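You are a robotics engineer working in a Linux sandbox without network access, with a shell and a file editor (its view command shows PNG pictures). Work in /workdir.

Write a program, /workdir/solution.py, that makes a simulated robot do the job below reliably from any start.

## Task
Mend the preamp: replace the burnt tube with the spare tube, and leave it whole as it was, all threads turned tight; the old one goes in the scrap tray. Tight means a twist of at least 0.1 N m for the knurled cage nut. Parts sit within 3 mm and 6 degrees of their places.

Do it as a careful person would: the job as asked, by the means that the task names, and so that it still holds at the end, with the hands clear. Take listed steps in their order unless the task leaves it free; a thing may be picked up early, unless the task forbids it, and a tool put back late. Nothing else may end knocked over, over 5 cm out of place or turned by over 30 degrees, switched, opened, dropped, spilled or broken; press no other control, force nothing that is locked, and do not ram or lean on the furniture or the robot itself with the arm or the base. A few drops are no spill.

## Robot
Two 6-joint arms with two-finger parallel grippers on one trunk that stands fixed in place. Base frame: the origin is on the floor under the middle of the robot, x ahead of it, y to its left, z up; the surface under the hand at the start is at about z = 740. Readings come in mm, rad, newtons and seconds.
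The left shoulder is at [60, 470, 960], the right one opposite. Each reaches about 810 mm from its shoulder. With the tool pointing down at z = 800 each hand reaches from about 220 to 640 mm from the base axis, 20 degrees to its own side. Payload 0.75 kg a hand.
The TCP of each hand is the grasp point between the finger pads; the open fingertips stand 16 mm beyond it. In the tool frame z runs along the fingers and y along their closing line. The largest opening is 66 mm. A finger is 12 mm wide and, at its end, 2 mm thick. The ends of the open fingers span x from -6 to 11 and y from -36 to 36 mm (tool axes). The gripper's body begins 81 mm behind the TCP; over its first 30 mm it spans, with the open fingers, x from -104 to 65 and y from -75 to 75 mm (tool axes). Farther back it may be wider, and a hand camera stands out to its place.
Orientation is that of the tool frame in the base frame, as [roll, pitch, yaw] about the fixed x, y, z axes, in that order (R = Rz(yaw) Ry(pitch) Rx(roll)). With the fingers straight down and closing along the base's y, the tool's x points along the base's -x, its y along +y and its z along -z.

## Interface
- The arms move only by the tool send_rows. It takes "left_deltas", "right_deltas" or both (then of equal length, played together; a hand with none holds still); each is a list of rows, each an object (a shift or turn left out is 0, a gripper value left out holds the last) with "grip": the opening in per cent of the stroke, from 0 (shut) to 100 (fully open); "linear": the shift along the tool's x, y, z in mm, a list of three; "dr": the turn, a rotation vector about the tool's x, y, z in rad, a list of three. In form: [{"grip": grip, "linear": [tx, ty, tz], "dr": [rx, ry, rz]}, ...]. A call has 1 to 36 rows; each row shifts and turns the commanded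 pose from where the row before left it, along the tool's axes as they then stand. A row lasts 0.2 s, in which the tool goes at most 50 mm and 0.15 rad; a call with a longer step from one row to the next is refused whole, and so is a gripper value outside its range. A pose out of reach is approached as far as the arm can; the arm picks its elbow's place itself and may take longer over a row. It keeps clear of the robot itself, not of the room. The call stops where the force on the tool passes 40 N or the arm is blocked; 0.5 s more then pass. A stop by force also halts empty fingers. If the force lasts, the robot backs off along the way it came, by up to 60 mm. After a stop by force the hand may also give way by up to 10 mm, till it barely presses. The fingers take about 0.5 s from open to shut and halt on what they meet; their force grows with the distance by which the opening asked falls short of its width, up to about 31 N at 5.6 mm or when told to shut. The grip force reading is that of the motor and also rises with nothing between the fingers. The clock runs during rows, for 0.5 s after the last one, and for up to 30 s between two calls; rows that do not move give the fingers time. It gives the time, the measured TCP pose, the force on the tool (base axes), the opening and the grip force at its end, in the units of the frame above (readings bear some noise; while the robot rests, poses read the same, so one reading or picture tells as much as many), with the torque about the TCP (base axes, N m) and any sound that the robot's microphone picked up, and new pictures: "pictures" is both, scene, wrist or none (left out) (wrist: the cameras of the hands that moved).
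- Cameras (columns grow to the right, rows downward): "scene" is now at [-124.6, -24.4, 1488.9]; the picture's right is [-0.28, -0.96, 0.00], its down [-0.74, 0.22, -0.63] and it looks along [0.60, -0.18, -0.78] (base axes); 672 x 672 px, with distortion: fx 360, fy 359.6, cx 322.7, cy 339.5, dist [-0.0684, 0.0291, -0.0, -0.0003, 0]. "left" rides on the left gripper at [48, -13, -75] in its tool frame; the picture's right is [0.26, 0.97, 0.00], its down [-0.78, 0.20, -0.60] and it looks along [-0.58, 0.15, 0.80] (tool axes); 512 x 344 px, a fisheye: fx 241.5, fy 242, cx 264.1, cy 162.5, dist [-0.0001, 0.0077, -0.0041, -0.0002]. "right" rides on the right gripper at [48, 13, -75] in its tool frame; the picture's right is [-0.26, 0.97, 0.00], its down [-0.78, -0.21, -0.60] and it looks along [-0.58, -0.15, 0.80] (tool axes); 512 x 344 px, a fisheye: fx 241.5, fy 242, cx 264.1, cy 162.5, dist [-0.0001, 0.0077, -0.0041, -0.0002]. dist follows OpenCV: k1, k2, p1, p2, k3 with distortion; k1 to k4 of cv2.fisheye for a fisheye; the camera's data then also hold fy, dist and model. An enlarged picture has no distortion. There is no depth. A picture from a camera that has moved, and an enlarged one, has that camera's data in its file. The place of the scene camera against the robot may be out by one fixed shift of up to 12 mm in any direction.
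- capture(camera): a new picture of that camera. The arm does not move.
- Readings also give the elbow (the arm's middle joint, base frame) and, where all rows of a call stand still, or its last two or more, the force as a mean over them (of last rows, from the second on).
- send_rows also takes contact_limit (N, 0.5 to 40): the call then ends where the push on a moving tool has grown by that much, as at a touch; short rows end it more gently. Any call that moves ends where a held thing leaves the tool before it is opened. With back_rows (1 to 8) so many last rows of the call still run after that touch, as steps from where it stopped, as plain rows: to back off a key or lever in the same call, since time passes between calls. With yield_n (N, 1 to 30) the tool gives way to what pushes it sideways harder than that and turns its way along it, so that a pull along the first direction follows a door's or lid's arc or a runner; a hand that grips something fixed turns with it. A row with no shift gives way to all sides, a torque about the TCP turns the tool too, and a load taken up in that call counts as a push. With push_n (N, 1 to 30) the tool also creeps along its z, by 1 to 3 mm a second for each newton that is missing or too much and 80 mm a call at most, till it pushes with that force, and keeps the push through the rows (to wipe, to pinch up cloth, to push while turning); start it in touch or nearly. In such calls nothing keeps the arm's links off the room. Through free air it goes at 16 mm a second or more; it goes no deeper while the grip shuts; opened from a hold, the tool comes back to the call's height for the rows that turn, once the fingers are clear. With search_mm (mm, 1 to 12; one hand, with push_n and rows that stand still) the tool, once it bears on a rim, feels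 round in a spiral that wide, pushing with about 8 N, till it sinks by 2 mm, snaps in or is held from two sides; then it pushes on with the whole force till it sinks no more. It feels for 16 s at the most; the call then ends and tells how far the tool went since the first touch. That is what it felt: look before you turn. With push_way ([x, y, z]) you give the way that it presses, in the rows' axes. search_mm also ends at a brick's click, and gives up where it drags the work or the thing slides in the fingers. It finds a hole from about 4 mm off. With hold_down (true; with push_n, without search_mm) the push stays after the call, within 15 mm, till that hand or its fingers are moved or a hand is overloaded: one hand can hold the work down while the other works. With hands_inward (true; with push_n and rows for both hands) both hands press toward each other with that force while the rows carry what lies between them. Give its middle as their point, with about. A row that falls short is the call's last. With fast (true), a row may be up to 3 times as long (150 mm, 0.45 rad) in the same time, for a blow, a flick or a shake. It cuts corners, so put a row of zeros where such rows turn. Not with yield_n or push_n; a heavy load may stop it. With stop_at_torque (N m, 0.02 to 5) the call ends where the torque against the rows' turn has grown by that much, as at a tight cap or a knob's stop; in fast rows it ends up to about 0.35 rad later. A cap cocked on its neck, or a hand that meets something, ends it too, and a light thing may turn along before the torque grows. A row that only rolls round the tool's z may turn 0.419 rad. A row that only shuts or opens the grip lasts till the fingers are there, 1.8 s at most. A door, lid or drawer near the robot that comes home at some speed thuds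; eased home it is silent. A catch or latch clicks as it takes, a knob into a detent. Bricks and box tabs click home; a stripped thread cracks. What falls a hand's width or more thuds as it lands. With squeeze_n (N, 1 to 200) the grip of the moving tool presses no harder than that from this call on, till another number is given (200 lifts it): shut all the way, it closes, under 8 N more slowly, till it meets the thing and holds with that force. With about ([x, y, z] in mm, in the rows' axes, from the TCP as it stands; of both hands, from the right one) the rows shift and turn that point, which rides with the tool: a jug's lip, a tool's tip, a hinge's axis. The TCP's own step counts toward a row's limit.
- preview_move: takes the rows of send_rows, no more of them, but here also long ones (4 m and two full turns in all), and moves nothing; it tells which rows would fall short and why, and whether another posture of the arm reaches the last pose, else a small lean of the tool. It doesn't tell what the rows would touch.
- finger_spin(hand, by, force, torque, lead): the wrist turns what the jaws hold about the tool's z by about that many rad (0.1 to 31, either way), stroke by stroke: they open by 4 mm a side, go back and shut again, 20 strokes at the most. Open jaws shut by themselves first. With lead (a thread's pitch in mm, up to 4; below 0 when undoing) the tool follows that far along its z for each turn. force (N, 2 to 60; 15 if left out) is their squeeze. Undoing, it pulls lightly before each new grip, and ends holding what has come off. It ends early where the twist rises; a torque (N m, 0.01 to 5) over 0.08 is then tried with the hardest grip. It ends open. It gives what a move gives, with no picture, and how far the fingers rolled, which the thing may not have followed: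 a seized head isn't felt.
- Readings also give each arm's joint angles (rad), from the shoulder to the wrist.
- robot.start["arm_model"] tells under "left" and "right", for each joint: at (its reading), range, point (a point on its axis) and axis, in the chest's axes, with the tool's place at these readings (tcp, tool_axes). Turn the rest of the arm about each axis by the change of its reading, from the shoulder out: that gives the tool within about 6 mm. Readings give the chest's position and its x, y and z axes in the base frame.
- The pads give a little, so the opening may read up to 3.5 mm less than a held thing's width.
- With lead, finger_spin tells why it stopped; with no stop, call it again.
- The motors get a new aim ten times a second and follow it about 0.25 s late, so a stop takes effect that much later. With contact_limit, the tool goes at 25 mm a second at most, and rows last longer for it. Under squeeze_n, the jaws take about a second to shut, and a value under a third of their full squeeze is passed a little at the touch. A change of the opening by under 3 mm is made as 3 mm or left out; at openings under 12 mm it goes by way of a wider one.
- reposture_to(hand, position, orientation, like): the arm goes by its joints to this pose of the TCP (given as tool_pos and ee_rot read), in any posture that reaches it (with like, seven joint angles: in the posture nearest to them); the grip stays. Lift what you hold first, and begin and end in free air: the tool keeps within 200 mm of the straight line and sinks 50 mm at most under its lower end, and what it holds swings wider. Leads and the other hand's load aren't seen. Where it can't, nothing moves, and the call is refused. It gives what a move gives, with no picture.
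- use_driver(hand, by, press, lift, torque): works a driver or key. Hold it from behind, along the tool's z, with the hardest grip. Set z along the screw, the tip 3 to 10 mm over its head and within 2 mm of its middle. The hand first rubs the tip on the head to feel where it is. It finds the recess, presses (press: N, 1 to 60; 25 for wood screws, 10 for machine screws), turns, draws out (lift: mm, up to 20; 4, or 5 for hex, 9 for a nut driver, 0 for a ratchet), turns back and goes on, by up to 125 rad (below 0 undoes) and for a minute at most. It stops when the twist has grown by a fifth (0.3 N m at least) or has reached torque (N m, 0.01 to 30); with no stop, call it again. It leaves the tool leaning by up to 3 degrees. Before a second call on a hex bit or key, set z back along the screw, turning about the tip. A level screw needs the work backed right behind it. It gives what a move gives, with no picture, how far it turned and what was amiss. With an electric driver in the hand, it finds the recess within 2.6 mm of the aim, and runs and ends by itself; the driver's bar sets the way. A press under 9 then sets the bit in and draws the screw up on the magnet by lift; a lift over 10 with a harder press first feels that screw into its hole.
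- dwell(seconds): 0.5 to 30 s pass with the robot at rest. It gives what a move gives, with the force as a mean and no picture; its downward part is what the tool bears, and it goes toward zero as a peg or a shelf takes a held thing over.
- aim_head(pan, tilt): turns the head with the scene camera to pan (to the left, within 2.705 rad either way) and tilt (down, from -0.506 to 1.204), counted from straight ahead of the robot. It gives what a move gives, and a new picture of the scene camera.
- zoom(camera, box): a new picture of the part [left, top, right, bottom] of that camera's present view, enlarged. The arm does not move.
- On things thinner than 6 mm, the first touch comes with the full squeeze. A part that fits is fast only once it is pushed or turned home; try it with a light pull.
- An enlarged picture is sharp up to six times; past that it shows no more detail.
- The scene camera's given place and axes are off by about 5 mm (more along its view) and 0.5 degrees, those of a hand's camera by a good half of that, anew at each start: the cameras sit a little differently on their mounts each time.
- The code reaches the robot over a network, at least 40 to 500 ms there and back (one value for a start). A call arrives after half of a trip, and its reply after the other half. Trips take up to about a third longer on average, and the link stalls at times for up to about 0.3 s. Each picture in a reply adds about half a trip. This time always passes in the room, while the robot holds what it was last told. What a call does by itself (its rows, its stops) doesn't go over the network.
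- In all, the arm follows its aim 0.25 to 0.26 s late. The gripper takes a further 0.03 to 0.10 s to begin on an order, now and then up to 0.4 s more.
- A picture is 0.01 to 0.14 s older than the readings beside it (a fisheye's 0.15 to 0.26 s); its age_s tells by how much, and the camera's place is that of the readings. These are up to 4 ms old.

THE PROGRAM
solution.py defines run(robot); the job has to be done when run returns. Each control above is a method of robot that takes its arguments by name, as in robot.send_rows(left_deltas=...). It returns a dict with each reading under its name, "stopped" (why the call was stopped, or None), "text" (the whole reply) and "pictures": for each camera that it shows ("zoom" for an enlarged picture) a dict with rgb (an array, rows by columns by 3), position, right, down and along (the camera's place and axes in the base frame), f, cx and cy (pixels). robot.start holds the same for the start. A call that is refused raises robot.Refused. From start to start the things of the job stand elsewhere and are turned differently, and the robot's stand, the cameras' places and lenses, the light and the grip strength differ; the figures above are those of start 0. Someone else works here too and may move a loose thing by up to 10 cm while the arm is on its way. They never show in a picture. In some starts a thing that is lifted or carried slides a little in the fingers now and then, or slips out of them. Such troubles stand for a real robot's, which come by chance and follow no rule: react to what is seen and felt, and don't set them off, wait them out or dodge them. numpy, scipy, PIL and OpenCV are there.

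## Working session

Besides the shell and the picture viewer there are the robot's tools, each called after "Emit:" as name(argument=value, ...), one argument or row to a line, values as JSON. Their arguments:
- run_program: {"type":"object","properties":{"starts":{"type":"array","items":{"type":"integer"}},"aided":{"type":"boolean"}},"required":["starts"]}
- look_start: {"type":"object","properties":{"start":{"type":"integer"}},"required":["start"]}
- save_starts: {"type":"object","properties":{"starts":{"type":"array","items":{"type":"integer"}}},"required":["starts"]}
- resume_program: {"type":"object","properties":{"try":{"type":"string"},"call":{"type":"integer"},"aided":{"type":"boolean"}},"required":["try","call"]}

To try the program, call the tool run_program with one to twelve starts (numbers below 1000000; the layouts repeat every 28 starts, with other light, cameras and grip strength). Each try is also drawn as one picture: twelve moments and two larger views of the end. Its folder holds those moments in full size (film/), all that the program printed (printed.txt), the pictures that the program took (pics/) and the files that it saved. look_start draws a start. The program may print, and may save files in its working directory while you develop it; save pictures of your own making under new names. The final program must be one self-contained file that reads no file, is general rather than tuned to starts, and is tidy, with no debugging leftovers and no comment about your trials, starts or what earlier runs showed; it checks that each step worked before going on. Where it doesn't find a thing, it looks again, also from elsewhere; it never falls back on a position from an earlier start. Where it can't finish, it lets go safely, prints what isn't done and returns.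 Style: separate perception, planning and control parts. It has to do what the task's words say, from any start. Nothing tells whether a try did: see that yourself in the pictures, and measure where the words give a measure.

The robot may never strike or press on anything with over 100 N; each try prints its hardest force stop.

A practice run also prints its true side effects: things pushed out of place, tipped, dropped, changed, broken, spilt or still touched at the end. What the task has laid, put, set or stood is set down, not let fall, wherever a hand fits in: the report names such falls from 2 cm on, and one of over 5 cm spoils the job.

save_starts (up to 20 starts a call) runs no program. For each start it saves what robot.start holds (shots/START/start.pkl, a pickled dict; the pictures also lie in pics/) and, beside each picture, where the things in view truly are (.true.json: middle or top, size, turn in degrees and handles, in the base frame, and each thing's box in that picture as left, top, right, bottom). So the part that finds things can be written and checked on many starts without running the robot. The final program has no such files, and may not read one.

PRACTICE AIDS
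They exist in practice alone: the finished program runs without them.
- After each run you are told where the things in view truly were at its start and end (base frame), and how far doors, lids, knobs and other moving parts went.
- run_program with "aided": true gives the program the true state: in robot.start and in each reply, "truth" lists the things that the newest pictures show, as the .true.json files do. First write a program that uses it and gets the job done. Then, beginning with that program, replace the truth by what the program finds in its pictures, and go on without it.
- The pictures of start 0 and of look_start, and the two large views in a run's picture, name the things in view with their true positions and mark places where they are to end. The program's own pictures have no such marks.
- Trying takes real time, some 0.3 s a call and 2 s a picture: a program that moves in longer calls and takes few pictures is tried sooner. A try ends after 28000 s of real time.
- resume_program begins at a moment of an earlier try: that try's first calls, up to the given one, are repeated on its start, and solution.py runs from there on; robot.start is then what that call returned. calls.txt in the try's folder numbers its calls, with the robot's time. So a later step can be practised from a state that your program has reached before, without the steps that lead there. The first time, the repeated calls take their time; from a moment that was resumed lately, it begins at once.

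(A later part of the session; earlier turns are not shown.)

```bash
cd /workdir && cat src/cc_plan.py
```

```text
# ======================================================================
# Planning: clearance, grasps, places and routes
# ======================================================================

PAD = np.array([2.5, 0, 8.0])


def balls(points, radius):
    return np.c_[points, np.full(len(points), radius)]


HAND_BALLS = np.vstack([
    balls(lattice((-20, 12), (-68, 68), (-84, -96), 14), 13),
    balls(lattice((28, 56), (-17, 17), (-80, -85), 14), 13),
    balls(lattice((-94, -74), (-17, 17), -102, 14), 14),
    balls(lattice((-110, -40), (-17, 17), (-118, -132), 18), 15),
    balls(lattice(0, 0, (-135, -200), 22), 48)])


def finger_balls(opening):
    """Points on both fingers, for the clearance test."""
    sections = [(15, -1.1, 8.4, 2.4), (7, -4, 10, 6), (-2, -7, 11.7, 10), (-12, -11, 13.6, 14.7), (-24, -15, 16, 20),
                (-38, -21, 29, 28), (-50, -28, 29, 29), (-68, -28, 22, 29)]
    points = [lattice((low, high), side * (opening / 2 + np.array([0, outer])), z, 12)
              for side in (-1, 1) for z, low, high, outer in sections]
    return balls(np.vstack(points), 1.5)


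def clearances(arm, postures, spheres, obstacles):
    """The least gap between the obstacles and the arm with these spheres on its tool, for each posture."""
    elbows, wrists, frames = arm.model.skeletons(postures)
    parts = np.linspace(0.1, 1, 7)[None, :, None]
    points = np.concatenate([spheres[:, :3] @ frames[:, :3, :3].transpose(0, 2, 1) + frames[:, None, :3, 3],
                             wrists[:, None] + parts * (elbows - wrists)[:, None]], 1)
    radii = np.r_[spheres[:, 3], np.full(parts.size, 42.0)]
    gaps = points[..., 2] - radii - TABLE + 4
    for thing in obstacles:
        local = carry(inv(thing.frame), points)
        near = thing.extent.distance(local) - radii < 60
        if near.any():
            closest = np.min([solid.distance(local[near]) for solid in thing.bulk], axis=0)
            gaps[near] = np.minimum(gaps[near], closest - np.broadcast_to(radii, near.shape)[near])
    return gaps.min(1)


def crowding(arm, low, high, opening, obstacles):
    """How near the open hand comes to things between each pair of postures; infinite where it would touch."""
    postures = np.vstack([low, (low + high) / 2])
    tips, body = (clearances(arm, postures, spheres, obstacles).reshape(2, -1).min(0)
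                  for spheres in (finger_balls(opening), HAND_BALLS))
    return np.where(np.minimum(tips, body) < 0, np.inf, 2 * ramp(tips, 5, 0) + 2 * ramp(body, 20, 0))


def strain(arm, postures):
    """How awkward each posture is; infinite where the arm cannot work in it."""
    limits = arm.kinematics.limits
    room = np.minimum(postures - limits[:, 0], limits[:, 1] - postures)
    cost = 1.5 * ramp(postures[:, 2], 1.15, ELBOW_EASY) ** 2 + ramp(room, 0.5, 0.1).sum(1)
    cost += 0.25 * postures[:, 3] ** 2 + 0.02 * postures[:, 5] ** 2 + 2 * ramp(postures[:, 4], 0.7, 0.3) ** 2
    cost += 2 * ramp(postures[:, 2], 2.1, 2.7)
    usable = ((postures[:, 2] > ELBOW_EASY) & (room.min(1) > 0.12)
              & (postures[:, 4] > 0.3) & (np.abs(postures[:, 3]) < 2.2))
    return np.where(usable, cost, np.inf)


class Options:
    """Poses that a thing could be taken from or put in, each with a cost.

    rise is the straight way over them; fitting asks for a grasp with which a part can be fitted to the preamp.
    """

    def __init__(self, frames, costs=0.0, rise=45.0, fitting=False):
        self.frames = np.array(frames).reshape(-1, 4, 4)
        self.costs, self.rise, self.fitting = np.broadcast_to(costs, len(self.frames)), rise, fitting

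    def __add__(self, other):
        return Options(np.vstack([self.frames, other.frames]), np.r_[self.costs, other.costs])

    def strains(self, arm, grasp):
        """The arm's postures at the poses and over them with this grasp, and how awkward each pair is."""
        low, high = (arm.model.postures(shifted(self.frames @ grasp, Z * height)) for height in (1.5, self.rise))
        return low, high, np.where(np.abs(low - high).max(1) > 1.5, np.inf,
                                   np.maximum(strain(arm, low), strain(arm, high)))

    def best(self, arm, grasp, opening, obstacles, limit=np.inf):
        """The least cost at which the arm serves one of the poses with this grasp, and that pose."""
        if not len(self.frames):
            return np.inf, None
        low, high, costs = self.strains(arm, grasp)
        costs = costs + self.costs
        order, best = np.argsort(costs), (limit, None)
        for first in range(0, min(len(order), 400), 16):
            batch = order[first:first + 16]
            batch = batch[costs[batch] < best[0]]
            if not len(batch):
                break
            totals = costs[batch] + crowding(arm, low[batch], high[batch], opening, obstacles)
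            if totals.min() < best[0]:
                best = totals.min(), self.frames[batch[totals.argmin()]]
        return (np.inf, None) if best[1] is None else best


def pad_grasp(height, yaw, pitch, short=0.0):
    """A tool pose in a thing's frame with the pads on its upright axis."""
    return upright(Z * height, yaw, pitch) @ pose(-PAD - Z * short)


def grasps_of(thing, fitting):
    """Tool poses in the thing's frame, each with a cost; those that are not for fitting serve to get at it anywhere."""
    if isinstance(thing, Tube):
        return [(pad_grasp(height, 0, pitch * DEG, short), (abs(pitch) / 70) ** 2 + short / 2)
                for pitch in range(-100, 101, 10) for height, short in ((53, 0), (46, 0), (46, 3))]
    if isinstance(thing, Nut):
        leaning = [(pad_grasp(7, 0, side * pitch * DEG, short), 2 + pitch / 60 + short)
                   for pitch in (15, 30, 45, 60, 72) for side in (-1, 1) for short in (2.5, 4)]
        return [(upright(Z * 16, 0) @ pose(-0.5 * X), 0.0), *([] if fitting else leaning)]
    top = CAGE_TOP + 9.5 if isinstance(thing, Cage) else 10.0 if thing.on_edge else 9.0
    face = pose(thing.centre, rot(Y * np.pi / 2)) if thing.on_edge else np.eye(4)
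    alongs = (0,) if fitting or isinstance(thing, Cage) else (0, -45, 45, -85, 85)
    return [(pose(Y * along) @ face @ pad_grasp(top, yaw * DEG, pitch * DEG),
             ((pitch - 18) / 25) ** 2 + abs(along) / 12)
            for along in alongs for yaw in (-90, 90) for pitch in (-20, -10, 0, 10, 20, 30, 40)]


def spun(frame, turns):
    return [frame @ flat(0 * Z, turn) for turn in turns]


def likenesses(thing, frame, rise=45.0, fitting=False):
    """The poses in which the thing is just as it is at frame; a round one is best taken with the fingers level."""
    if isinstance(thing, (Bar, Cage)):
        return Options([frame], 0.0, rise, fitting)
    frames = spun(frame, np.arctan2(frame[2, 1], frame[2, 0]) + angles(32))
    if isinstance(thing, Nut) and frame[2, 2] < 0.5 and not thing.wrong_way_up:
        frames += [each @ thing.turned(Y * np.pi) for each in frames]
    slopes = np.abs(np.array(frames)[:, 2, 1])
    return Options(np.array(frames)[slopes < 0.45], 6 * slopes[slopes < 0.45], rise, fitting)


def tray_places(tray):
    """The tube in the tray, lying or with its tip still raised."""
    frames, costs = [], []
    for tilt in np.array([2, 12, 22, 32]) * DEG:
        lowest = max(9 * np.cos(tilt), 14.5 * np.cos(tilt) - 11.5 * np.sin(tilt))
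        lying = pose((-38.5, 0, TRAY_FLOOR + lowest), rot(Y * (np.pi / 2 - tilt)))
        for turn in np.array([0, -15, 15, -30, 30]) * DEG:
            for yaw in (turn, turn + np.pi):
                frames += spun(tray.frame @ flat(0 * Z, yaw) @ lying, (0, np.pi))
                costs += [8 * tilt ** 2 + 2 * turn ** 2] * 2
    return Options(frames, costs)


def parking_places(thing, free, others, near):
    """Spots on the bare table, the better the more room they leave round the other things."""
    spots = lattice((230, 620), (-400, 760), TABLE, 30)
    spots = spots[free.distance(spots) > 30]
    outline = carry(thing.rest, thing.surface)
    height = outline[:, 2].max()
    outline = outline[ConvexHull(outline[:, :2]).vertices] * [1, 1, 0]
    outline = np.vstack([outline + part * (np.roll(outline, 1, 0) - outline) for part in (0, 0.25, 0.5, 0.75)])
    frames, costs = [], []
    for yaw in angles(12):
        points = spots[:, None] + carry(flat(8 * Z, yaw), outline)
        room = free.distance(points).min(1)
        cost = 6 * ramp(room, 55, 15) ** 2 + np.linalg.norm(spots[:, :2] - near[:2], axis=1) / 400
        for other in others:
            gap = other.extent.distance(carry(inv(other.frame), points)).min(1)
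            cost += 4 * ramp(gap, other.berth + 1.4 * height, 20) ** 2
            room = np.minimum(room, gap - 10)
        for spot, spot_cost in zip(spots[room > 15], cost[room > 15]):
            variants = spun(flat(spot, yaw) @ thing.rest, (0, np.pi) if isinstance(thing, Tube) else (0,))
            frames += variants
            costs += [spot_cost] * len(variants)
    return Options(frames, costs)


def tilted(thing, places, tilts):
    """A spread of the places with the thing let go at each of the tilts, from which it drops onto its nearest face."""
    chosen = np.argsort(places.costs)[:2400]
    chosen, options = chosen[::len(chosen) // 1200 + 1], Options([])
    for tilt in tilts:
        frames = places.frames[chosen] @ thing.turned(Y * tilt)
        frames[:, 2, 3] = TABLE - (frames[:, 2, :3] @ thing.surface.T).min(1)
        options += Options(frames, places.costs[chosen] + 3 + 6 * np.sin(tilt) ** 2 * (abs(tilt) < 1))
    return options


def mount_poses(hand, free, obstacles):
    """Tool poses at which the hand's camera sees its fingertips against bare table, the best first."""
    poses = np.array([upright(point, yaw, 25 * DEG) for point in lattice((260, 520), (-360, 560), TABLE + 130, 40)
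                      for yaw in angles(8)])
    postures = hand.model.postures(poses)
    eyes = np.array([carry(frame, hand.mount[:3, 3]) for frame in poses])
    sights = poses[:, :3, 3] + 10 * poses[:, :3, 2] - eyes
    room = free.distance(eyes + sights * (TABLE - eyes[:, 2:]) / sights[:, 2:])
    costs = strain(hand, postures) + 6 * ramp(room, 130, 30) + np.abs(postures - hand.joints).sum(1) / 6
    order = np.argsort(costs)[:60]
    gaps = clearances(hand, postures[order], np.vstack([HAND_BALLS, finger_balls(66)]), obstacles)
    return poses[order[(gaps > 55) & np.isfinite(costs[order])]]


def lookout(hands, point, obstacles):
    """The hand and the tool pose from which its camera best sees round a point, or None."""
    best = (np.inf, None)
    turns = np.array([upright(0 * Z, yaw, pitch * DEG) for yaw in angles(8) for pitch in (-25, 0, 25)])
    for hand in hands:
        poses = shifted(turns, point) @ pose(-hand.mount[:3, 3] - 320 * unit((-0.25, 0, 1)))
        postures = hand.model.postures(poses)
        slant = 1 + poses[:, 2, :3] @ unit((-0.25, 0, 1))
        costs = strain(hand, postures) + 12 * slant + np.abs(postures - hand.joints).sum(1) / 12
        costs[clearances(hand, postures, np.vstack([HAND_BALLS, finger_balls(66)]), obstacles) < 35] = np.inf
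        if costs.min() < best[0]:
            best = costs.min(), (hand, poses[costs.argmin()])
    return best[1]


class Carry:
    """One pick and place: the thing is taken as if turned by turn, with the tool at grasp in that frame."""

    def __init__(self, cost, hand, turn, grasp, goal):
        self.cost, self.hand, self.turn, self.grasp, self.goal = cost, hand, turn, grasp, goal


def plan_carry(hands, thing, goals, obstacles):
    """The cheapest way to take the thing and put it at one of the goals, or None."""
    best, starts = None, likenesses(thing, thing.frame, thing.rise if thing.bearer else 45.0)
    for hand in hands:
        for grasp, cost in grasps_of(thing, goals.fitting):
            limit = (best.cost if best else np.inf) - cost
            taking, start = starts.best(hand, grasp, thing.opening, obstacles, limit)
            if start is not None:
                putting, goal = goals.best(hand, grasp, thing.opening, obstacles, limit - taking)
                if goal is not None:
                    best = Carry(cost + taking + putting, hand, inv(thing.frame) @ start, grasp, goal)
    return best


def relay_places(hands, thing, places, goals, obstacles):
    """The places, each dearer by what it costs to carry the thing on from there to one of the goals."""
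    onward = np.full(len(places.frames), np.inf)
    for hand, (grasp, cost) in itertools.product(hands, grasps_of(thing, goals.fitting)):
        cost += goals.best(hand, grasp, thing.opening, obstacles)[0]
        if np.isfinite(cost):
            low, high, costs = places.strains(hand, grasp)
            costs += cost + 6 * ramp(-(places.frames @ grasp)[:, 2, 2], 0.75, 0.55)
            chosen = np.argsort(places.costs + 2 * costs)[:60]
            chosen = chosen[costs[chosen] < onward[chosen]]
            if len(chosen):
                costs[chosen] += crowding(hand, low[chosen], high[chosen], thing.opening, obstacles)
                onward[chosen] = np.minimum(onward[chosen], costs[chosen])
    if isinstance(thing, Tube):
        onward = np.repeat(onward.reshape(-1, 2).min(1), 2)
    usable = np.isfinite(onward)
    return Options(places.frames[usable], (places.costs + 2 * onward)[usable])


def turning_places(hands, nut, places, obstacles):
    """Places for a nut on its side, from which it can be taken by its other face and laid flat."""
    level = places.frames[:, 2, 2] > 0.99
    places = Options(places.frames[level], places.costs[level])
    sides = tilted(nut, places, (-np.pi / 2, np.pi / 2))
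    sides = relay_places(hands, nut, sides, places + tilted(nut, places, nut.topples), obstacles)
    return tilted(nut, sides, (np.pi - 0.2, np.pi, np.pi + 0.2))


def plan_route(arm, goal, obstacles, pace):
    """Postures that take the tool straight up, across in joint space, and straight down to goal."""
    spheres = np.vstack([HAND_BALLS, finger_balls(arm.opening)])
    if arm.held:
        spheres = np.vstack([spheres, balls(carry(arm.held.place, arm.held.surface), 0)])
    end = arm.solve(goal)
    if end is None:
        raise Setback(f"the {arm.side} hand cannot reach {goal[:3, 3].round()}")
    legs = []
    for posture in (arm.joints, end):
        frame, ladder = arm.model.tool(posture), {0: [posture]}
        for height in (45, 100, 170, 250):
            try:
                ladder[height] = [posture, *arm.line([shifted(frame, Z * height)], min(pace, 22), posture)]
            except Setback:
                break
        legs.append(ladder)
    best = (-np.inf, None)
    for up, down in sorted(itertools.product(*legs), key=sum):
        across = arm.arc(legs[0][up][-1], legs[1][down][-1], pace)
        gap = clearances(arm, np.array([legs[0][up][-1], *across]), spheres, obstacles).min()
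        if gap > best[0] + 2:
            best = gap, legs[0][up][1:] + across + legs[1][down][-2::-1]
        if gap > 22:
            break
    if best[0] < 2:
        raise Setback(f"the {arm.side} hand has no free way to {goal[:3, 3].round()}")
    return best[1]
```

```bash
cd /workdir && cat src/bb_parts.py
```

```text
# ======================================================================
# Perception: models of the things
# ======================================================================

WOOD, BLACK, TEAL, GREY = tone(225, 180, 125), tone(40, 37, 40), tone(50, 75, 85), tone(88, 82, 76)
RED, GOLD, SILVER, CREAM = tone(140, 58, 40), tone(190, 145, 40), tone(190, 180, 175), tone(140, 115, 85)
IVORY, BROWN, SCARLET, PAPER = tone(170, 155, 130), tone(160, 112, 68), tone(185, 48, 42), tone(200, 185, 165)
AMBER = tone(135, 85, 35)

TABLE = 740.0
POST_Y, SOCKET_YS, PITCH, THREAD = 88.0, (-47.0, 0.0, 47.0), 1.0, 6.0
DECK, POST_TOP, TUBE_FOOT, BAR_FOOT, CAGE_FOOT, NUT_FOOT = 50.3, 143.0, 52.0, 123.0, 51.0, 135.0
NUT_HEIGHT, BAR_HEIGHT, CAGE_TOP, HANDLE_TOP, TUBE_HEIGHT, TRAY_FLOOR = 12.0, 9.0, 84.0, 100.5, 77.0, 4.0


def finger_solids(opening, colour=UNKNOWN, margin=0.0):
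    """Both fingers in the tool frame, grown by margin."""
    solids = []
    for side in (-1, 1):
        wedge = np.array([(-1.1, 0, 15), (8.4, 0, 15), (-1.1, 2.4, 15), (8.4, 2.4, 15),
                          (-20.8, 5.4, -40), (19, 5.4, -40), (-20.8, 27.5, -40), (19, 27.5, -40)])
        wedge += margin * np.array([(x, y, z) for z in (1, 0) for y in (-1, 1) for x in (-1, 1)])
        root = np.array([(x, y, z) for y in (5, 29) for x, z in
                         ((17, -32), (25, -33), (30, -39), (30, -48), (22, -80), (-28, -80), (-28, -52), (-21, -38))],
                        float)
        for corners in (wedge, root):
            corners[:, 1] = side * (corners[:, 1] + opening / 2)
        solids += [Hull(wedge, colour, () if margin else ((0, 1), (0, 4), (3, 7))), Hull(root)]
    return solids


def patch(xs, ys, z, spacing=4.0):
    return lattice(xs, ys, z, spacing)


def border(xs, ys, z, spacing=4.0):
    return np.vstack([patch(x, ys, z, spacing) for x in xs] + [patch(xs, y, z, spacing) for y in ys])


class Thing:
    """A thing with its model and its place in the frame of what bears it: the preamp, a hand, or the table.

    solids are what the cameras see and bulk is what the hands keep clear of. rest is its frame against
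    the spot where it lies on the table. marks are level sets of points over that spot, each with the
    shade it shows. A turn by period about the upright leaves it looking the same, and each of its reversals
    much the same. berth is the room that is kept round it, and opening how wide the fingers come to it.

    A part of the preamp has a seat there: it is clear of the rest rise mm above it, begins to fit entry mm
    above it with its point at the height lead, and goes home under the presses (N). After a fall it may lie
    askew: its first guesses may then be out by play (rad), and when it is let go at one of the tilts in
    topples it drops flat.
    """

    solids, bulk, marks, rest, period, reversals = [], [], [], np.eye(4), 2 * np.pi, ()
    weight, berth, width, opening, squeeze = 0.0, 50.0, 0.0, 0.0, 30
    rise, entry, lead, presses = 45.0, 0.0, 0.0, ()
    fallen, tumbled, askew, on_edge, play, topples = False, False, False, False, 0.15, ()

    def __init__(self, name, place=None, bearer=None):
        self.name, self.place, self.bearer = name, place, bearer
        self.seat, self.seated = None if bearer is None else place.copy(), bearer is not None
        self.doubt, self.last, self.denials = 5.0, None, 0
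        corners = np.vstack([solid.bounds for solid in self.bulk])
        self.extent = Box(*zip(corners.min(0), corners.max(0)), UNKNOWN)

    @property
    def known(self):
        return self.place is not None and (not isinstance(self.bearer, Thing) or self.bearer.known)

    @property
    def frame(self):
        return self.place if self.bearer is None else self.bearer.frame @ self.place

    @property
    def body(self):
        return self.solids, self.frame

    @property
    def corners(self):
        return carry(self.frame, lattice(*zip(self.extent.low, self.extent.high), 1000))

    @property
    def centre(self):
        return self.extent.bounds.mean(0)

    @property
    def middle(self):
        return carry(self.frame, self.centre)

    @property
    def shade(self):
        return self.marks[0][0] if self.marks else None

    @property
    def surface(self):
        """Points on its bulk, in its own frame."""
        return np.unique(np.vstack([solid.surface() for solid in self.bulk]).round(2), axis=0)

    @property
    def spot(self):
        return self.frame @ inv(self.rest)

    def put(self, frame):
        self.place = frame if self.bearer is None else inv(self.bearer.frame) @ frame

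    def hand_to(self, bearer):
        frame = self.frame
        self.bearer = bearer
        self.put(frame)

    def lay(self, spot, level=TABLE):
        self.bearer, self.place = None, flat((*spot[:2, 3], level), yaw_of(spot)) @ self.rest

    def lose(self, fallen=False):
        self.last, self.bearer, self.place = self.frame, None, None
        self.fallen, self.seated, self.askew, self.on_edge = fallen, False, False, False
        self.tumbled |= fallen

    def turned(self, vector):
        """The motion, in its own frame, that turns it about its centre."""
        return twist_pose(np.r_[0, 0, 0, vector], self.centre)


class Preamp(Thing):
    """Without its loose parts; the origin lies on the table under the middle socket, x points to its back."""

    bulk = [Box((-39, 116), (-110, 110), (1, DECK), TEAL, 1.5),
            Box((60.9, 107.7), (7.2, 82.7), (40, 95.8), BLACK, 4),
            *(Cylinder(86, y, 12, (40, 90.3), SILVER, 2) for y in (-35.3, -75.2)),
            *(Cylinder(0, y, 4.8, (40, BAR_FOOT - 2), SHINY, weight=0.6) for y in (-POST_Y, POST_Y)),
            *(Cylinder(0, y, 2.9, (BAR_FOOT - 2, POST_TOP - 2), SHINY, weight=0.6) for y in (-POST_Y, POST_Y))]
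    solids = [*bulk, Box((-39.4, -39), (-109, 109), (2, DECK - 1), CREAM, weight=0),
              *(Cylinder(0, y, 17, (40, 62.3), IVORY) for y in SOCKET_YS)]
    marks = [("pale", np.vstack([circle(6, 90, 86, y) for y in (-35.3, -75.2)])),
             ("dark", patch((70, 102), (14, 76), 95)),
             ("teal", patch(-34, (-104, 104), DECK)),
             ("not dark", np.vstack([patch((-39, 0), y, 0) for y in (-124, 124)]))]
    closed_marks = [*marks, ("pale", patch((-2, 2), (-18, 18), CAGE_FOOT + HANDLE_TOP)),
                    ("dark", border((-22, 22), (-102, 102), NUT_FOOT))]


class Cage(Thing):
    ends = sorted([side * slot + edge for side in (-1, 1) for slot in (40, 54, 68) for edge in (-3.7, 3.7)]
                  + [-106, 106])
    sheet = (CAGE_TOP - 1.5, CAGE_TOP)
    handle = Box((-6.5, 6.5), (-23, 23), (CAGE_TOP - 2, HANDLE_TOP), SILVER, 2)
    solids = [handle]
    for first in range(0, len(ends), 2):
        solids.append(Box((-17, 17), ends[first:first + 2], sheet, BLACK))
    for side in (-1, 1):
        solids += [Box((side * 17, side * 28), (-106, 106), sheet, BLACK),
                   Box((-28, 28), (side * 103, side * 106), (0, sheet[0]), BLACK),
                   Box((side * 24, side * 27), (-103, 103), (2, sheet[0] - 1), UNKNOWN, weight=0)]
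    bulk = [handle, Box((-28, 28), (-106, 106), (0, CAGE_TOP), BLACK)]
    marks = [("pale", patch((-2, 2), (-18, 18), HANDLE_TOP)), ("dark", border((-22, 22), (-100, 100), CAGE_TOP)),
             ("not dark", border((-42, 42), (-122, 122), CAGE_TOP))]
    period, weight, width, opening = np.pi, 2.8, 13.5, 30.0
    rise, entry, lead, presses, play = 105.0, 10.0, CAGE_TOP, (4, 6), 0.06


class Bar(Thing):
    bulk = [Box((-12.2, 12.2), (-98, 98), (0, BAR_HEIGHT), RED)]
    solids = [*bulk, *(Cylinder(0, y, radius, (BAR_HEIGHT - 0.1, BAR_HEIGHT + 0.05), BLACK, weight=0.6)
                       for y, radius in ((-POST_Y, 3.4), (POST_Y, 3.4), *((y, 5.0) for y in SOCKET_YS)))]
    marks = [("red", border((-8, 8), (-93, 93), BAR_HEIGHT)), ("not red", border((-24, 24), (-110, 110), BAR_HEIGHT))]
    period, weight, entry, presses, topples = np.pi, 0.5, 20.0, (2, 4), (-0.9,)

    @property
    def width(self):
        return 8.0 if self.on_edge else 23.0

    @property
    def opening(self):
        return self.width + 15


class Nut(Thing):
    bulk = [Cylinder(0, 0, 9.7, (0, NUT_HEIGHT), GOLD, 0.7)]
    solids = [*bulk, *(Cylinder(0, 0, 2.6, (face - 0.05, face + 0.05), SHINY) for face in (0, NUT_HEIGHT))]
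    marks = [("gold", circle(6, NUT_HEIGHT)), ("not gold", circle(20, NUT_HEIGHT / 2))]
    period, weight, width, opening, squeeze = 0.0, 0.3, 18.2, 29.0, 200
    play, topples, misses = 0.25, (-0.75, -0.55, -0.3, 0.3, 0.55, 0.75), 0

    @property
    def wrong_way_up(self):
        """Its faces look alike, but only one takes the thread."""
        return self.tumbled and self.misses >= 3


class Tube(Thing):
    """The origin lies between the ends of the pins, z points to the tip."""

    solids = [Cylinder(0, 0, 7.5, (0, 11.5), UNKNOWN, weight=0), Cylinder(0, 0, 14.5, (11.5, 27), BLACK, 1),
              Cylinder(0, 0, 7.3, (31, 54), GREY, weight=0.7), Dome(58, 13.2, SHINY)]
    bulk = [Cylinder(0, 0, 9, (0, 12), BLACK), Cylinder(0, 0, 14, (12, 63), BLACK),
            Cylinder(0, 0, 9, (63, 70), BLACK), Cylinder(0, 0, 2.5, (70, TUBE_HEIGHT), BLACK)]
    rest = pose((-38.5, 0, 15.3), rot(Y * 92.5 * DEG))
    marks = [("black", patch((-24, -14), (-11, 11), 14, 2.5)), ("dim", patch((-6, 14), (-4, 4), 14, 2.5)),
             ("not dark", np.vstack([patch((-2, 14), y, 14) for y in (-14, 14)])),
             ("wood", border((-50, 48), (-26, 26), 8))]
    burnt_marks = [("dark", marks[0][1]), ("pale", patch((23, 27), (-4, 4), 23, 2))]
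    reversals = flat(0 * X, np.pi), flat(-38.5 * X, np.pi)
    weight, berth, width, opening, squeeze = 0.4, 110.0, 25.0, 36.0, 26
    entry, presses = 11.0, (4, 8, 11, 14)

    def see_as_burnt(self):
        """A burnt tube's glass is brown and its dome white."""
        self.name = "burnt tube"
        self.solids = [*Tube.solids[:2], Cylinder(0, 0, 13, (27, 59), AMBER), Tube.solids[3]]
        self.marks = [("dim", patch((-24, 14), (-8, 8), 14, 2.5)), self.burnt_marks[1], Tube.marks[3]]


class Tray(Thing):
    bulk = [Box((-65, 65), (-45, 45), (0, TRAY_FLOOR), SCARLET),
            *(Box((side * 62, side * 65), (-45, 45), (0, 26), SCARLET) for side in (-1, 1)),
            *(Box((-65, 65), (side * 42, side * 45), (0, 26), SCARLET) for side in (-1, 1))]
    solids = [Hull([(x * (65 - taper), y * (45 - taper), z) for z, taper in ((0, 3), (26, 0))
                    for x, y in ((1, 1), (-1, 1), (-1, -1), (1, -1))], SCARLET,
                   [(first + side, first + (side + 1) % 4) for first in (0, 4) for side in range(4)])]
    marks = [("red", border((-60, 60), (-40, 40), 26)), ("red", patch((-40, 40), (-24, 24), 26, 8)),
             ("not red", border((-72, 72), (-52, 52), 26))]
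    period, berth = np.pi, 70.0


class Stand(Thing):
    bulk = [Box((-30, 30), (-30, 30), (0, 18), BROWN)]
    solids = [*bulk, Cylinder(0, 0, 10.5, (17.9, 18.05), tone(95, 62, 35))]
    marks = [("brown", border((-24, 24), (-24, 24), 18)), ("dim", circle(5, 18)),
             ("not brown", border((-42, 42), (-42, 42), 12)), ("wood", border((-46, 46), (-46, 46), 6))]
    period = np.pi / 2


class Leaflet(Thing):
    """The folded card behind the preamp; the origin is the middle of its front foot."""

    bulk = [Hull([(x, y, z) for y in (-210, 210) for x, z in ((0, 0), (193, 0), (125, 265), (135, 265))], PAPER)]
    solids = bulk
    marks = [("paper", patch(8, (-200, 200), 12)), ("not paper", patch(-14, (-200, 200), 0)),
             *(("paper", np.vstack([patch(z / 2, y, z) for y in (-203, 203)])) for z in (60, 140)),
             *(("not paper", np.vstack([patch(z / 2, y, z) for y in (-225, 225)])) for z in (30, 90))]


class Trunk(Thing):
    """The robot's own plate with the feet of its arms."""

    bulk = [Box((-300, 175), (-620, 620), (793, 834), UNKNOWN, weight=0),
            *(Cylinder(60, y, 105, (834, 925), UNKNOWN, weight=0) for y in (-470, 470))]
    solids = bulk
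```

```bash
cd /workdir && cat src/bc_find.py src/bd_fallen.py
```

```text
# ======================================================================
# Perception: finding things by their colours
# ======================================================================

BENCH = (120.0, 860.0), (-480.0, 820.0)


def level_grid(area, level, cell):
    xs, ys = (np.arange(low, high + cell, cell) for low, high in area)
    return np.stack(np.meshgrid(xs, ys, [level], indexing="ij"), -1)[:, :, 0]


class Shades:
    """How much each pixel looks like each kind of surface (0 to 1), judged against the table's colour."""

    def __init__(self, view, covers=(), table=None):
        self.view = view
        self.pixels = np.stack(np.meshgrid(np.arange(0, view.width, 4), np.arange(0, view.height, 4)), -1) + 1.5
        self.rays = view.rays(self.pixels.reshape(-1, 2))
        ground = view.on_level(self.pixels, TABLE)
        bench = self.cover(covers) & (self.rays[:, 2].reshape(ground.shape[:2]) < -0.2)
        for axis, (low, high) in enumerate(BENCH):
            bench &= (ground[..., axis] > low) & (ground[..., axis] < high)
        colours = 255 * view.tones ** 2 + 2
        self.table = self._table_colour(view.sample(self.pixels, colours)[bench]) if table is None else table
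        red, light, blue = (colours / self.table).transpose(2, 0, 1)
        green, blue = light / red, blue / light
        cool = green * blue
        self.maps = {
            "dark": ramp(light, 0.55, 0.36) * ramp(cool, 0.85, 1.1),
            "black": ramp(light, 0.55, 0.36) * ramp(cool, 0.5, 0.8) * ramp(blue / green, 2.4, 1.8),
            "dim": ramp(light, 0.72, 0.5),
            "red": ramp(green, 0.8, 0.66),
            "gold": ramp(blue / green, 0.88, 0.72) * ramp(green, 0.6, 0.7) * ramp(light, 0.15, 0.3),
            "teal": ramp(green, 1.1, 1.35),
            "pale": ramp(cool, 1.1, 1.3) * ramp(light, 0.4, 0.7),
            "paper": ramp(cool, 1.12, 1.3) * ramp(green, 1.0, 1.1),
            "brown": ramp(green, 0.98, 0.9) * ramp(green, 0.7, 0.8) * ramp(light, 0.95, 0.8),
            "wood": (ramp(light, 0.3, 0.45) * ramp(green, 0.76, 0.84) * ramp(green, 1.28, 1.2)
                     * ramp(blue, 0.72, 0.82) * ramp(blue, 1.4, 1.28))}

    def cover(self, bodies):
        """Leaves out of account what these bodies hide."""
        seen = np.isinf(cast(self.view.eye, self.rays, bodies)[0]).reshape(self.pixels.shape[:2])
        seen &= self.view.shows(self.pixels, 1)
        self.seen = cv2.resize(seen.astype(np.float32), (self.view.width, self.view.height))
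        return seen

    def share_seen(self, marks, spot):
        pixels = self.view.project(carry(spot, np.vstack([points for _, points in marks])))[None]
        return float((self.view.sample(pixels, self.seen) * self.view.shows(pixels, 1)).mean())

    @staticmethod
    def _table_colour(colours):
        red, green, blue = colours.T
        woody = colours[(green > 0.62 * red) & (green < 0.93 * red)
                        & (blue > 0.35 * red) & (blue < 0.74 * red) & (red > 60)]
        if len(woody) < 30:
            woody = colours if len(colours) else (255 * WOOD[None] ** 2).astype(np.float32)
        return np.median(woody[woody[:, 0] >= np.median(woody[:, 0])], axis=0)

    def at(self, shade, points, unseen=0.5):
        """The shade where the points show; a shade's name may begin with 'not'."""
        pixels = self.view.project(points)
        value = self.view.sample(pixels, self.maps[shade.removeprefix("not ")])
        seen = self.view.sample(pixels, self.seen) * self.view.shows(pixels, 1)
        return seen * (1 - value if shade.startswith("not ") else value) + (1 - seen) * unseen

    def score(self, marks, spot):
        """How well the marks fit at one spot (0 to 1)."""
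        shares = [self.at(shade, carry(spot, points)[None], 0.6).mean() for shade, points in marks]
        return float(np.prod(shares)) ** (1 / len(marks))

    def matches(self, marks, area, yaws, level=TABLE, cell=3.0, count=3):
        """The spots in the area where the marks fit best, each with its score (0 to 1)."""
        pad = int(max(np.linalg.norm(points[:, :2], axis=1).max() for _, points in marks) / cell) + 2
        wide = [(low - pad * cell, high + pad * cell) for low, high in area]
        plans = [self.at(shade, level_grid(wide, level + points[0, 2], cell), 0.4).astype(np.float32)
                 for shade, points in marks]
        scores = np.ones((len(yaws), plans[0].shape[0] - 2 * pad, plans[0].shape[1] - 2 * pad), np.float32)
        for score, yaw in zip(scores, yaws):
            for plan, (_, points) in zip(plans, marks):
                kernel = np.zeros((2 * pad + 1, 2 * pad + 1), np.float32)
                cells = np.round(points @ rot(Z * yaw).T / cell).astype(int) + pad
                np.add.at(kernel, (cells[:, 0], cells[:, 1]), 1 / len(points))
                score *= np.maximum(cv2.matchTemplate(plan, kernel, cv2.TM_CCORR), 0)
        found, near = [], int(30 / cell)
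        for _ in range(count):
            turn, row, column = np.unravel_index(scores.argmax(), scores.shape)
            spot = flat((area[0][0] + row * cell, area[1][0] + column * cell, level), yaws[turn])
            found.append((float(scores.max()) ** (1 / len(marks)), spot))
            alike = np.abs(wrap(np.array(yaws) - yaws[turn])) < np.pi / 2
            scores[alike, max(row - near, 0):row + near, max(column - near, 0):column + near] = 0
        return found


def square(spot, half):
    return [(middle - half, middle + half) for middle in spot[:2, 3]]


def yaws_of(thing, step=9 * DEG):
    return np.arange(0, thing.period + 1e-6 - step / 2, step) if thing.period else [0.0]


def lay_by_picture(thing, spots, shades, others):
    """Lays a thing near the spot where the picture bears it out best; tells how well edges and marks do."""
    found = []
    for spot in spots:
        thing.lay(spot)
        start = search_level(shades.view, [thing.body], others, thing.middle, 15, 0.27 if thing.period else 0)
        fit = fit_edges(shades.view, [thing.body], others, thing.middle, (8, 8, 2, 0.02, 0.02, 0.15), (6, 4, 3),
                        start=start)
        spot = fit.motion @ thing.spot
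        found.append((fit.support * fit.holds(0), shades.score(thing.marks, spot), spot))
    support, score, spot = max(found, key=lambda each: each[0] * each[1] ** 2)
    thing.lay(spot)
    return support, score


class FreeTable:
    """How far each point of the table is from its rim and from anything that is not bare wood."""

    CELL = 4.0

    def __init__(self):
        self.grid = level_grid(BENCH, TABLE, self.CELL)
        self.top, self.bare, self.room = np.zeros((3, *self.grid.shape[:2]), np.float32)

    def cells(self, points):
        cells = np.round((points[..., :2] - [BENCH[0][0], BENCH[1][0]]) / self.CELL).astype(np.int32)
        return np.clip(cells, 0, np.array(self.room.shape, np.int32) - 1)

    def span(self, cells):
        return cv2.fillConvexPoly(np.zeros(self.room.shape, np.uint8),
                                  cv2.convexHull(cells[:, ::-1].astype(np.int32)), 1)

    def find_top(self, shades, footing):
        """The table's top spans the largest even patch of wood, the points that things stand on, and all between."""
        light = cv2.GaussianBlur(np.log(shades.view.sample(shades.view.project(self.grid)) + 0.05), (0, 0), 1)
        step = np.linalg.norm(np.gradient(light, axis=(0, 1)), axis=(0, 3))
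        even = ((shades.at("wood", self.grid, unseen=0) > 0.5) & (step < 0.03)).astype(np.uint8)
        count, labels = cv2.connectedComponents(cv2.erode(even, np.ones((3, 3))), connectivity=4)
        if count < 2:
            raise Setback("the table does not show")
        largest = 1 + np.bincount(labels.ravel())[1:].argmax()
        sure = np.vstack([np.argwhere(labels == largest), self.cells(footing)])
        within = np.flatnonzero(np.bincount(labels[(self.span(sure) > 0) & (labels > 0)]) > 20)
        self.top = self.span(np.vstack([sure, np.argwhere(np.isin(labels, within))]))

    def update(self, shades, footing):
        if not self.top.any():
            self.find_top(shades, footing)
        self.bare = shades.at("wood", self.grid, unseen=self.bare) * self.top
        bare = cv2.morphologyEx((self.bare > 0.5).astype(np.uint8), cv2.MORPH_CLOSE, np.ones((2, 2), np.uint8))
        bare[[0, -1], :], bare[:, [0, -1]] = 0, 0
        self.room = cv2.distanceTransform(bare, cv2.DIST_L2, 5) * self.CELL

    def distance(self, points):
        cells = self.cells(points)
        return self.room[cells[..., 0], cells[..., 1]]


def mottle(view, tube):
    """How uneven a tube's dome looks: a sound one mirrors the room, a burnt one is an even milky white."""
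    sight = unit(carry(tube.frame, 63 * Z) - view.eye)
    side = unit(np.cross(sight, X))
    disc = patch((-8, 8), (-8, 8), 0, 0.8)
    disc = disc[np.linalg.norm(disc, axis=1) < 8]
    points = carry(tube.frame, 66 * Z) + disc[:, :1] * side + disc[:, 1:2] * np.cross(sight, side)
    light = view.sample(view.project(points)[None]).mean(-1) ** 2
    return float(np.subtract(*np.percentile(light, [80, 20])) / (np.median(light) + 0.02))


# ======================================================================
# Perception: a part that has fallen and may lie in any way
# ======================================================================

FALL_RANGE, VOXEL = 170.0, 4.0


class Sighting(Shades):
    """A picture, out by slack mm, with the bodies known to stand in it; covers spoil all that is in line with them."""

    def __init__(self, view, covers, bodies, slack):
        super().__init__(view, covers)
        self.others, self.slack = [*covers, *bodies], slack
        depth = np.minimum(cast(view.eye, self.rays, bodies)[0], 5000).reshape(self.pixels.shape[:2])
        self.depth = cv2.resize(depth.astype(np.float32), (view.width, view.height), interpolation=cv2.INTER_NEAREST)

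    def in_front(self, shade, points):
        """The shade where the points show, and one half where they are hidden."""
        depth = self.view.sample(self.view.project(points), self.depth)
        return np.where(np.linalg.norm(points - self.view.eye, axis=-1) < depth, self.at(shade, points), 0.5)


def colour_cores(part, sightings, point, count=3):
    """Middles and long axes that a nut or the bar may have round a point, where all pictures show its colour."""
    lines = [np.arange(low, high, VOXEL) for low, high in (*square(pose(point), FALL_RANGE), (TABLE + 3, TABLE + 175))]
    grid = np.stack(np.meshgrid(*lines, indexing="ij"), -1)
    columns = grid.reshape(-1, len(lines[2]), 3)
    scores = np.prod([sighting.in_front(part.shade, columns) for sighting in sightings], axis=0).reshape(grid.shape[:3])
    half, random = part.extent.high[1] - 3, np.random.default_rng(0)
    first, second = random.choice(grid.reshape(-1, 3)[np.argsort(-scores, axis=None)[:1500]], (2, 40000))
    axes = unit(second - first + random.normal(0, 1, first.shape))
    middles = first + axes * random.uniform(-half, half, (len(first), 1))
    cores = middles[:, None] + np.linspace(-half, half, 15)[:, None] * axes[:, None]
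    merits = map_coordinates(scores, np.moveaxis((cores - grid[0, 0, 0]) / VOXEL, -1, 0), order=1).mean(1)
    for _ in range(count):
        if merits.max() > 0.6 * 0.5 ** len(sightings):
            yield middles[merits.argmax()], axes[merits.argmax()]
        merits[np.linalg.norm(middles - middles[merits.argmax()], axis=1) < 14] = 0


def colour_guesses(part, sightings, point):
    """Poses of a nut or the bar round a point: where all pictures show its colour, or the last one on the table."""
    (_, spot), = sightings[-1].matches(part.marks, square(pose(point), FALL_RANGE), yaws_of(part, 4 * DEG), count=1)
    frames = []
    for middle, axis in ((carry(spot, 7 * Z), spot[:3, 1]), *colour_cores(part, sightings, point)):
        if isinstance(part, Nut):
            tilts = (0.6, np.pi / 2) if middle[2] > TABLE + 25 else (np.pi / 2,)
            turns = [rot(Z * yaw) @ rot(Y * tilt) for yaw in angles(8) for tilt in tilts] + [np.eye(3)]
        else:
            level = unit(np.cross(axis, Z))
            turns = [np.c_[level, axis, np.cross(level, axis)] @ rot(Y * tilt)
                     for tilt in np.linspace(-1, 1, 5) * np.pi / 2]
        frames += [pose(middle, turn) @ pose(-part.centre) for turn in turns]
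    return frames


def seat_guesses(part, seat):
    """Poses in which the cage or a tube may have come to rest on its seat or over it."""
    if isinstance(part, Cage):
        return [twist_pose(np.r_[Z * lift, seat[:3, :3] @ (pitch, roll, 0)], carry(seat, CAGE_TOP * Z)) @ seat
                for lift in (0, 10, 22) for pitch in (-0.08, 0, 0.08) for roll in (-0.12, 0, 0.12)]
    leaning = [rot(Z * yaw) @ rot(Y * tilt) for yaw in angles(10) for tilt in (0.25, 0.5)]
    return [seat @ pose(4 * Z, turn) for turn in (np.eye(3), *leaning)]


def fit_loose(part, frame, sightings, spread):
    """The pose near frame that suits the pictures, taken in turn, and how it lies on each."""
    doubt, fits = np.diag(np.square(spread)), []
    for sighting in sightings:
        view, bodies, middle = sighting.view, [(part.solids, frame)], carry(frame, part.centre)
        doubt = doubt + np.diag([sighting.slack ** 2] * 3 + [0] * 3)
        reach = 2 * np.sqrt(np.trace(doubt[:3, :3]) / 3) * view.focal[0] / norm(middle - view.eye)
        start = search_picture(view, bodies, sighting.others, middle, reach, stride=max(1.5, reach / 7))
        fits.append(fit_edges(view, bodies, sighting.others, middle, doubt, (6, 4, 3), start=start))
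        if fits[-1].holds(0.3):
            frame, doubt = fits[-1].motion @ frame, fits[-1].covariance
    return frame, fits


def pose_of_fallen(part, guesses, sightings, things, support):
    """The pose at rest that the pictures bear out best, or None where fewer than two of them do."""
    def merit(fits):
        return sum(fit.merit * fit.support for fit in fits)

    spread = np.r_[2, 2, 2, np.full(3, part.play)]
    rough = sorted((fit_loose(part, frame, sightings, spread) for frame in guesses), key=lambda each: -merit(each[1]))
    found = []
    for frame, _ in rough[:6]:
        frame = at_rest(part, fit_loose(part, frame, sightings, spread)[0], things, sightings[-1].view.eye)
        found.append((frame, [fit_loose(part, frame, [sighting], spread * [1, 1, 1, 0.01, 0.01, 0.01])[1][0]
                              for sighting in sightings]))
    frame, fits = max(found, key=lambda each: merit(each[1]))
    return frame if sum(fit.holds(support, 20) for fit in fits) >= 2 else None


def at_rest(part, frame, things, eye):
    """A nut's or the bar's pose, trued to lie flat or on its side, and on a surface, where it nearly does.

    With nothing to lean on it lies on the table, where the line of sight from eye takes it.
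    """
    if not part.topples:
        return frame
    points, axis = carry(frame, part.surface), frame[:3, 2]
    on_table = isinstance(part, Nut) and frame[2, 3] < TABLE + 25 or all(
        solid.distance(carry(inv(thing.frame), points)).min() > 10 for thing in things for solid in thing.bulk)
    hinge = frame[:3, 1] if isinstance(part, Bar) else unit(np.cross(Z, axis))
    slant = wrap(np.arctan2(np.cross(Z, axis) @ hinge, axis[2]), np.pi / 2)
    if on_table or abs(slant) < 14 * DEG:
        frame = frame @ part.turned(-slant * hinge @ frame[:3, :3])
    if on_table:
        frame = frame @ part.turned(-np.arcsin(hinge[2]) * unit(np.cross(hinge, Z)) @ frame[:3, :3])
    height, sight = carry(frame, part.surface)[:, 2].min() - TABLE, frame[:3, 3] - eye
    if on_table:
        return shifted(frame, -height * sight / sight[2])
    gap = min(np.array([0, DECK, NUT_FOOT if isinstance(part, Nut) else 0]) - height, key=abs)
    return shifted(frame, Z * gap * (abs(gap) < 8))


def right_way_up(part, frame):
    """Of a nut's or the bar's like poses, one with its top up (on edge: its x axis), turned as it last was."""
    if not part.topples:
        return frame
    up = 0 if isinstance(part, Bar) and abs(frame[2, 0]) > 0.7 else 2
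    return max((frame @ part.turned(np.pi * axis) for axis in (0 * Z, X, Y, Z)),
               key=lambda each: 2 * np.sign(each[2, up]) + each[:3, 1] @ part.last[:3, 1])
```

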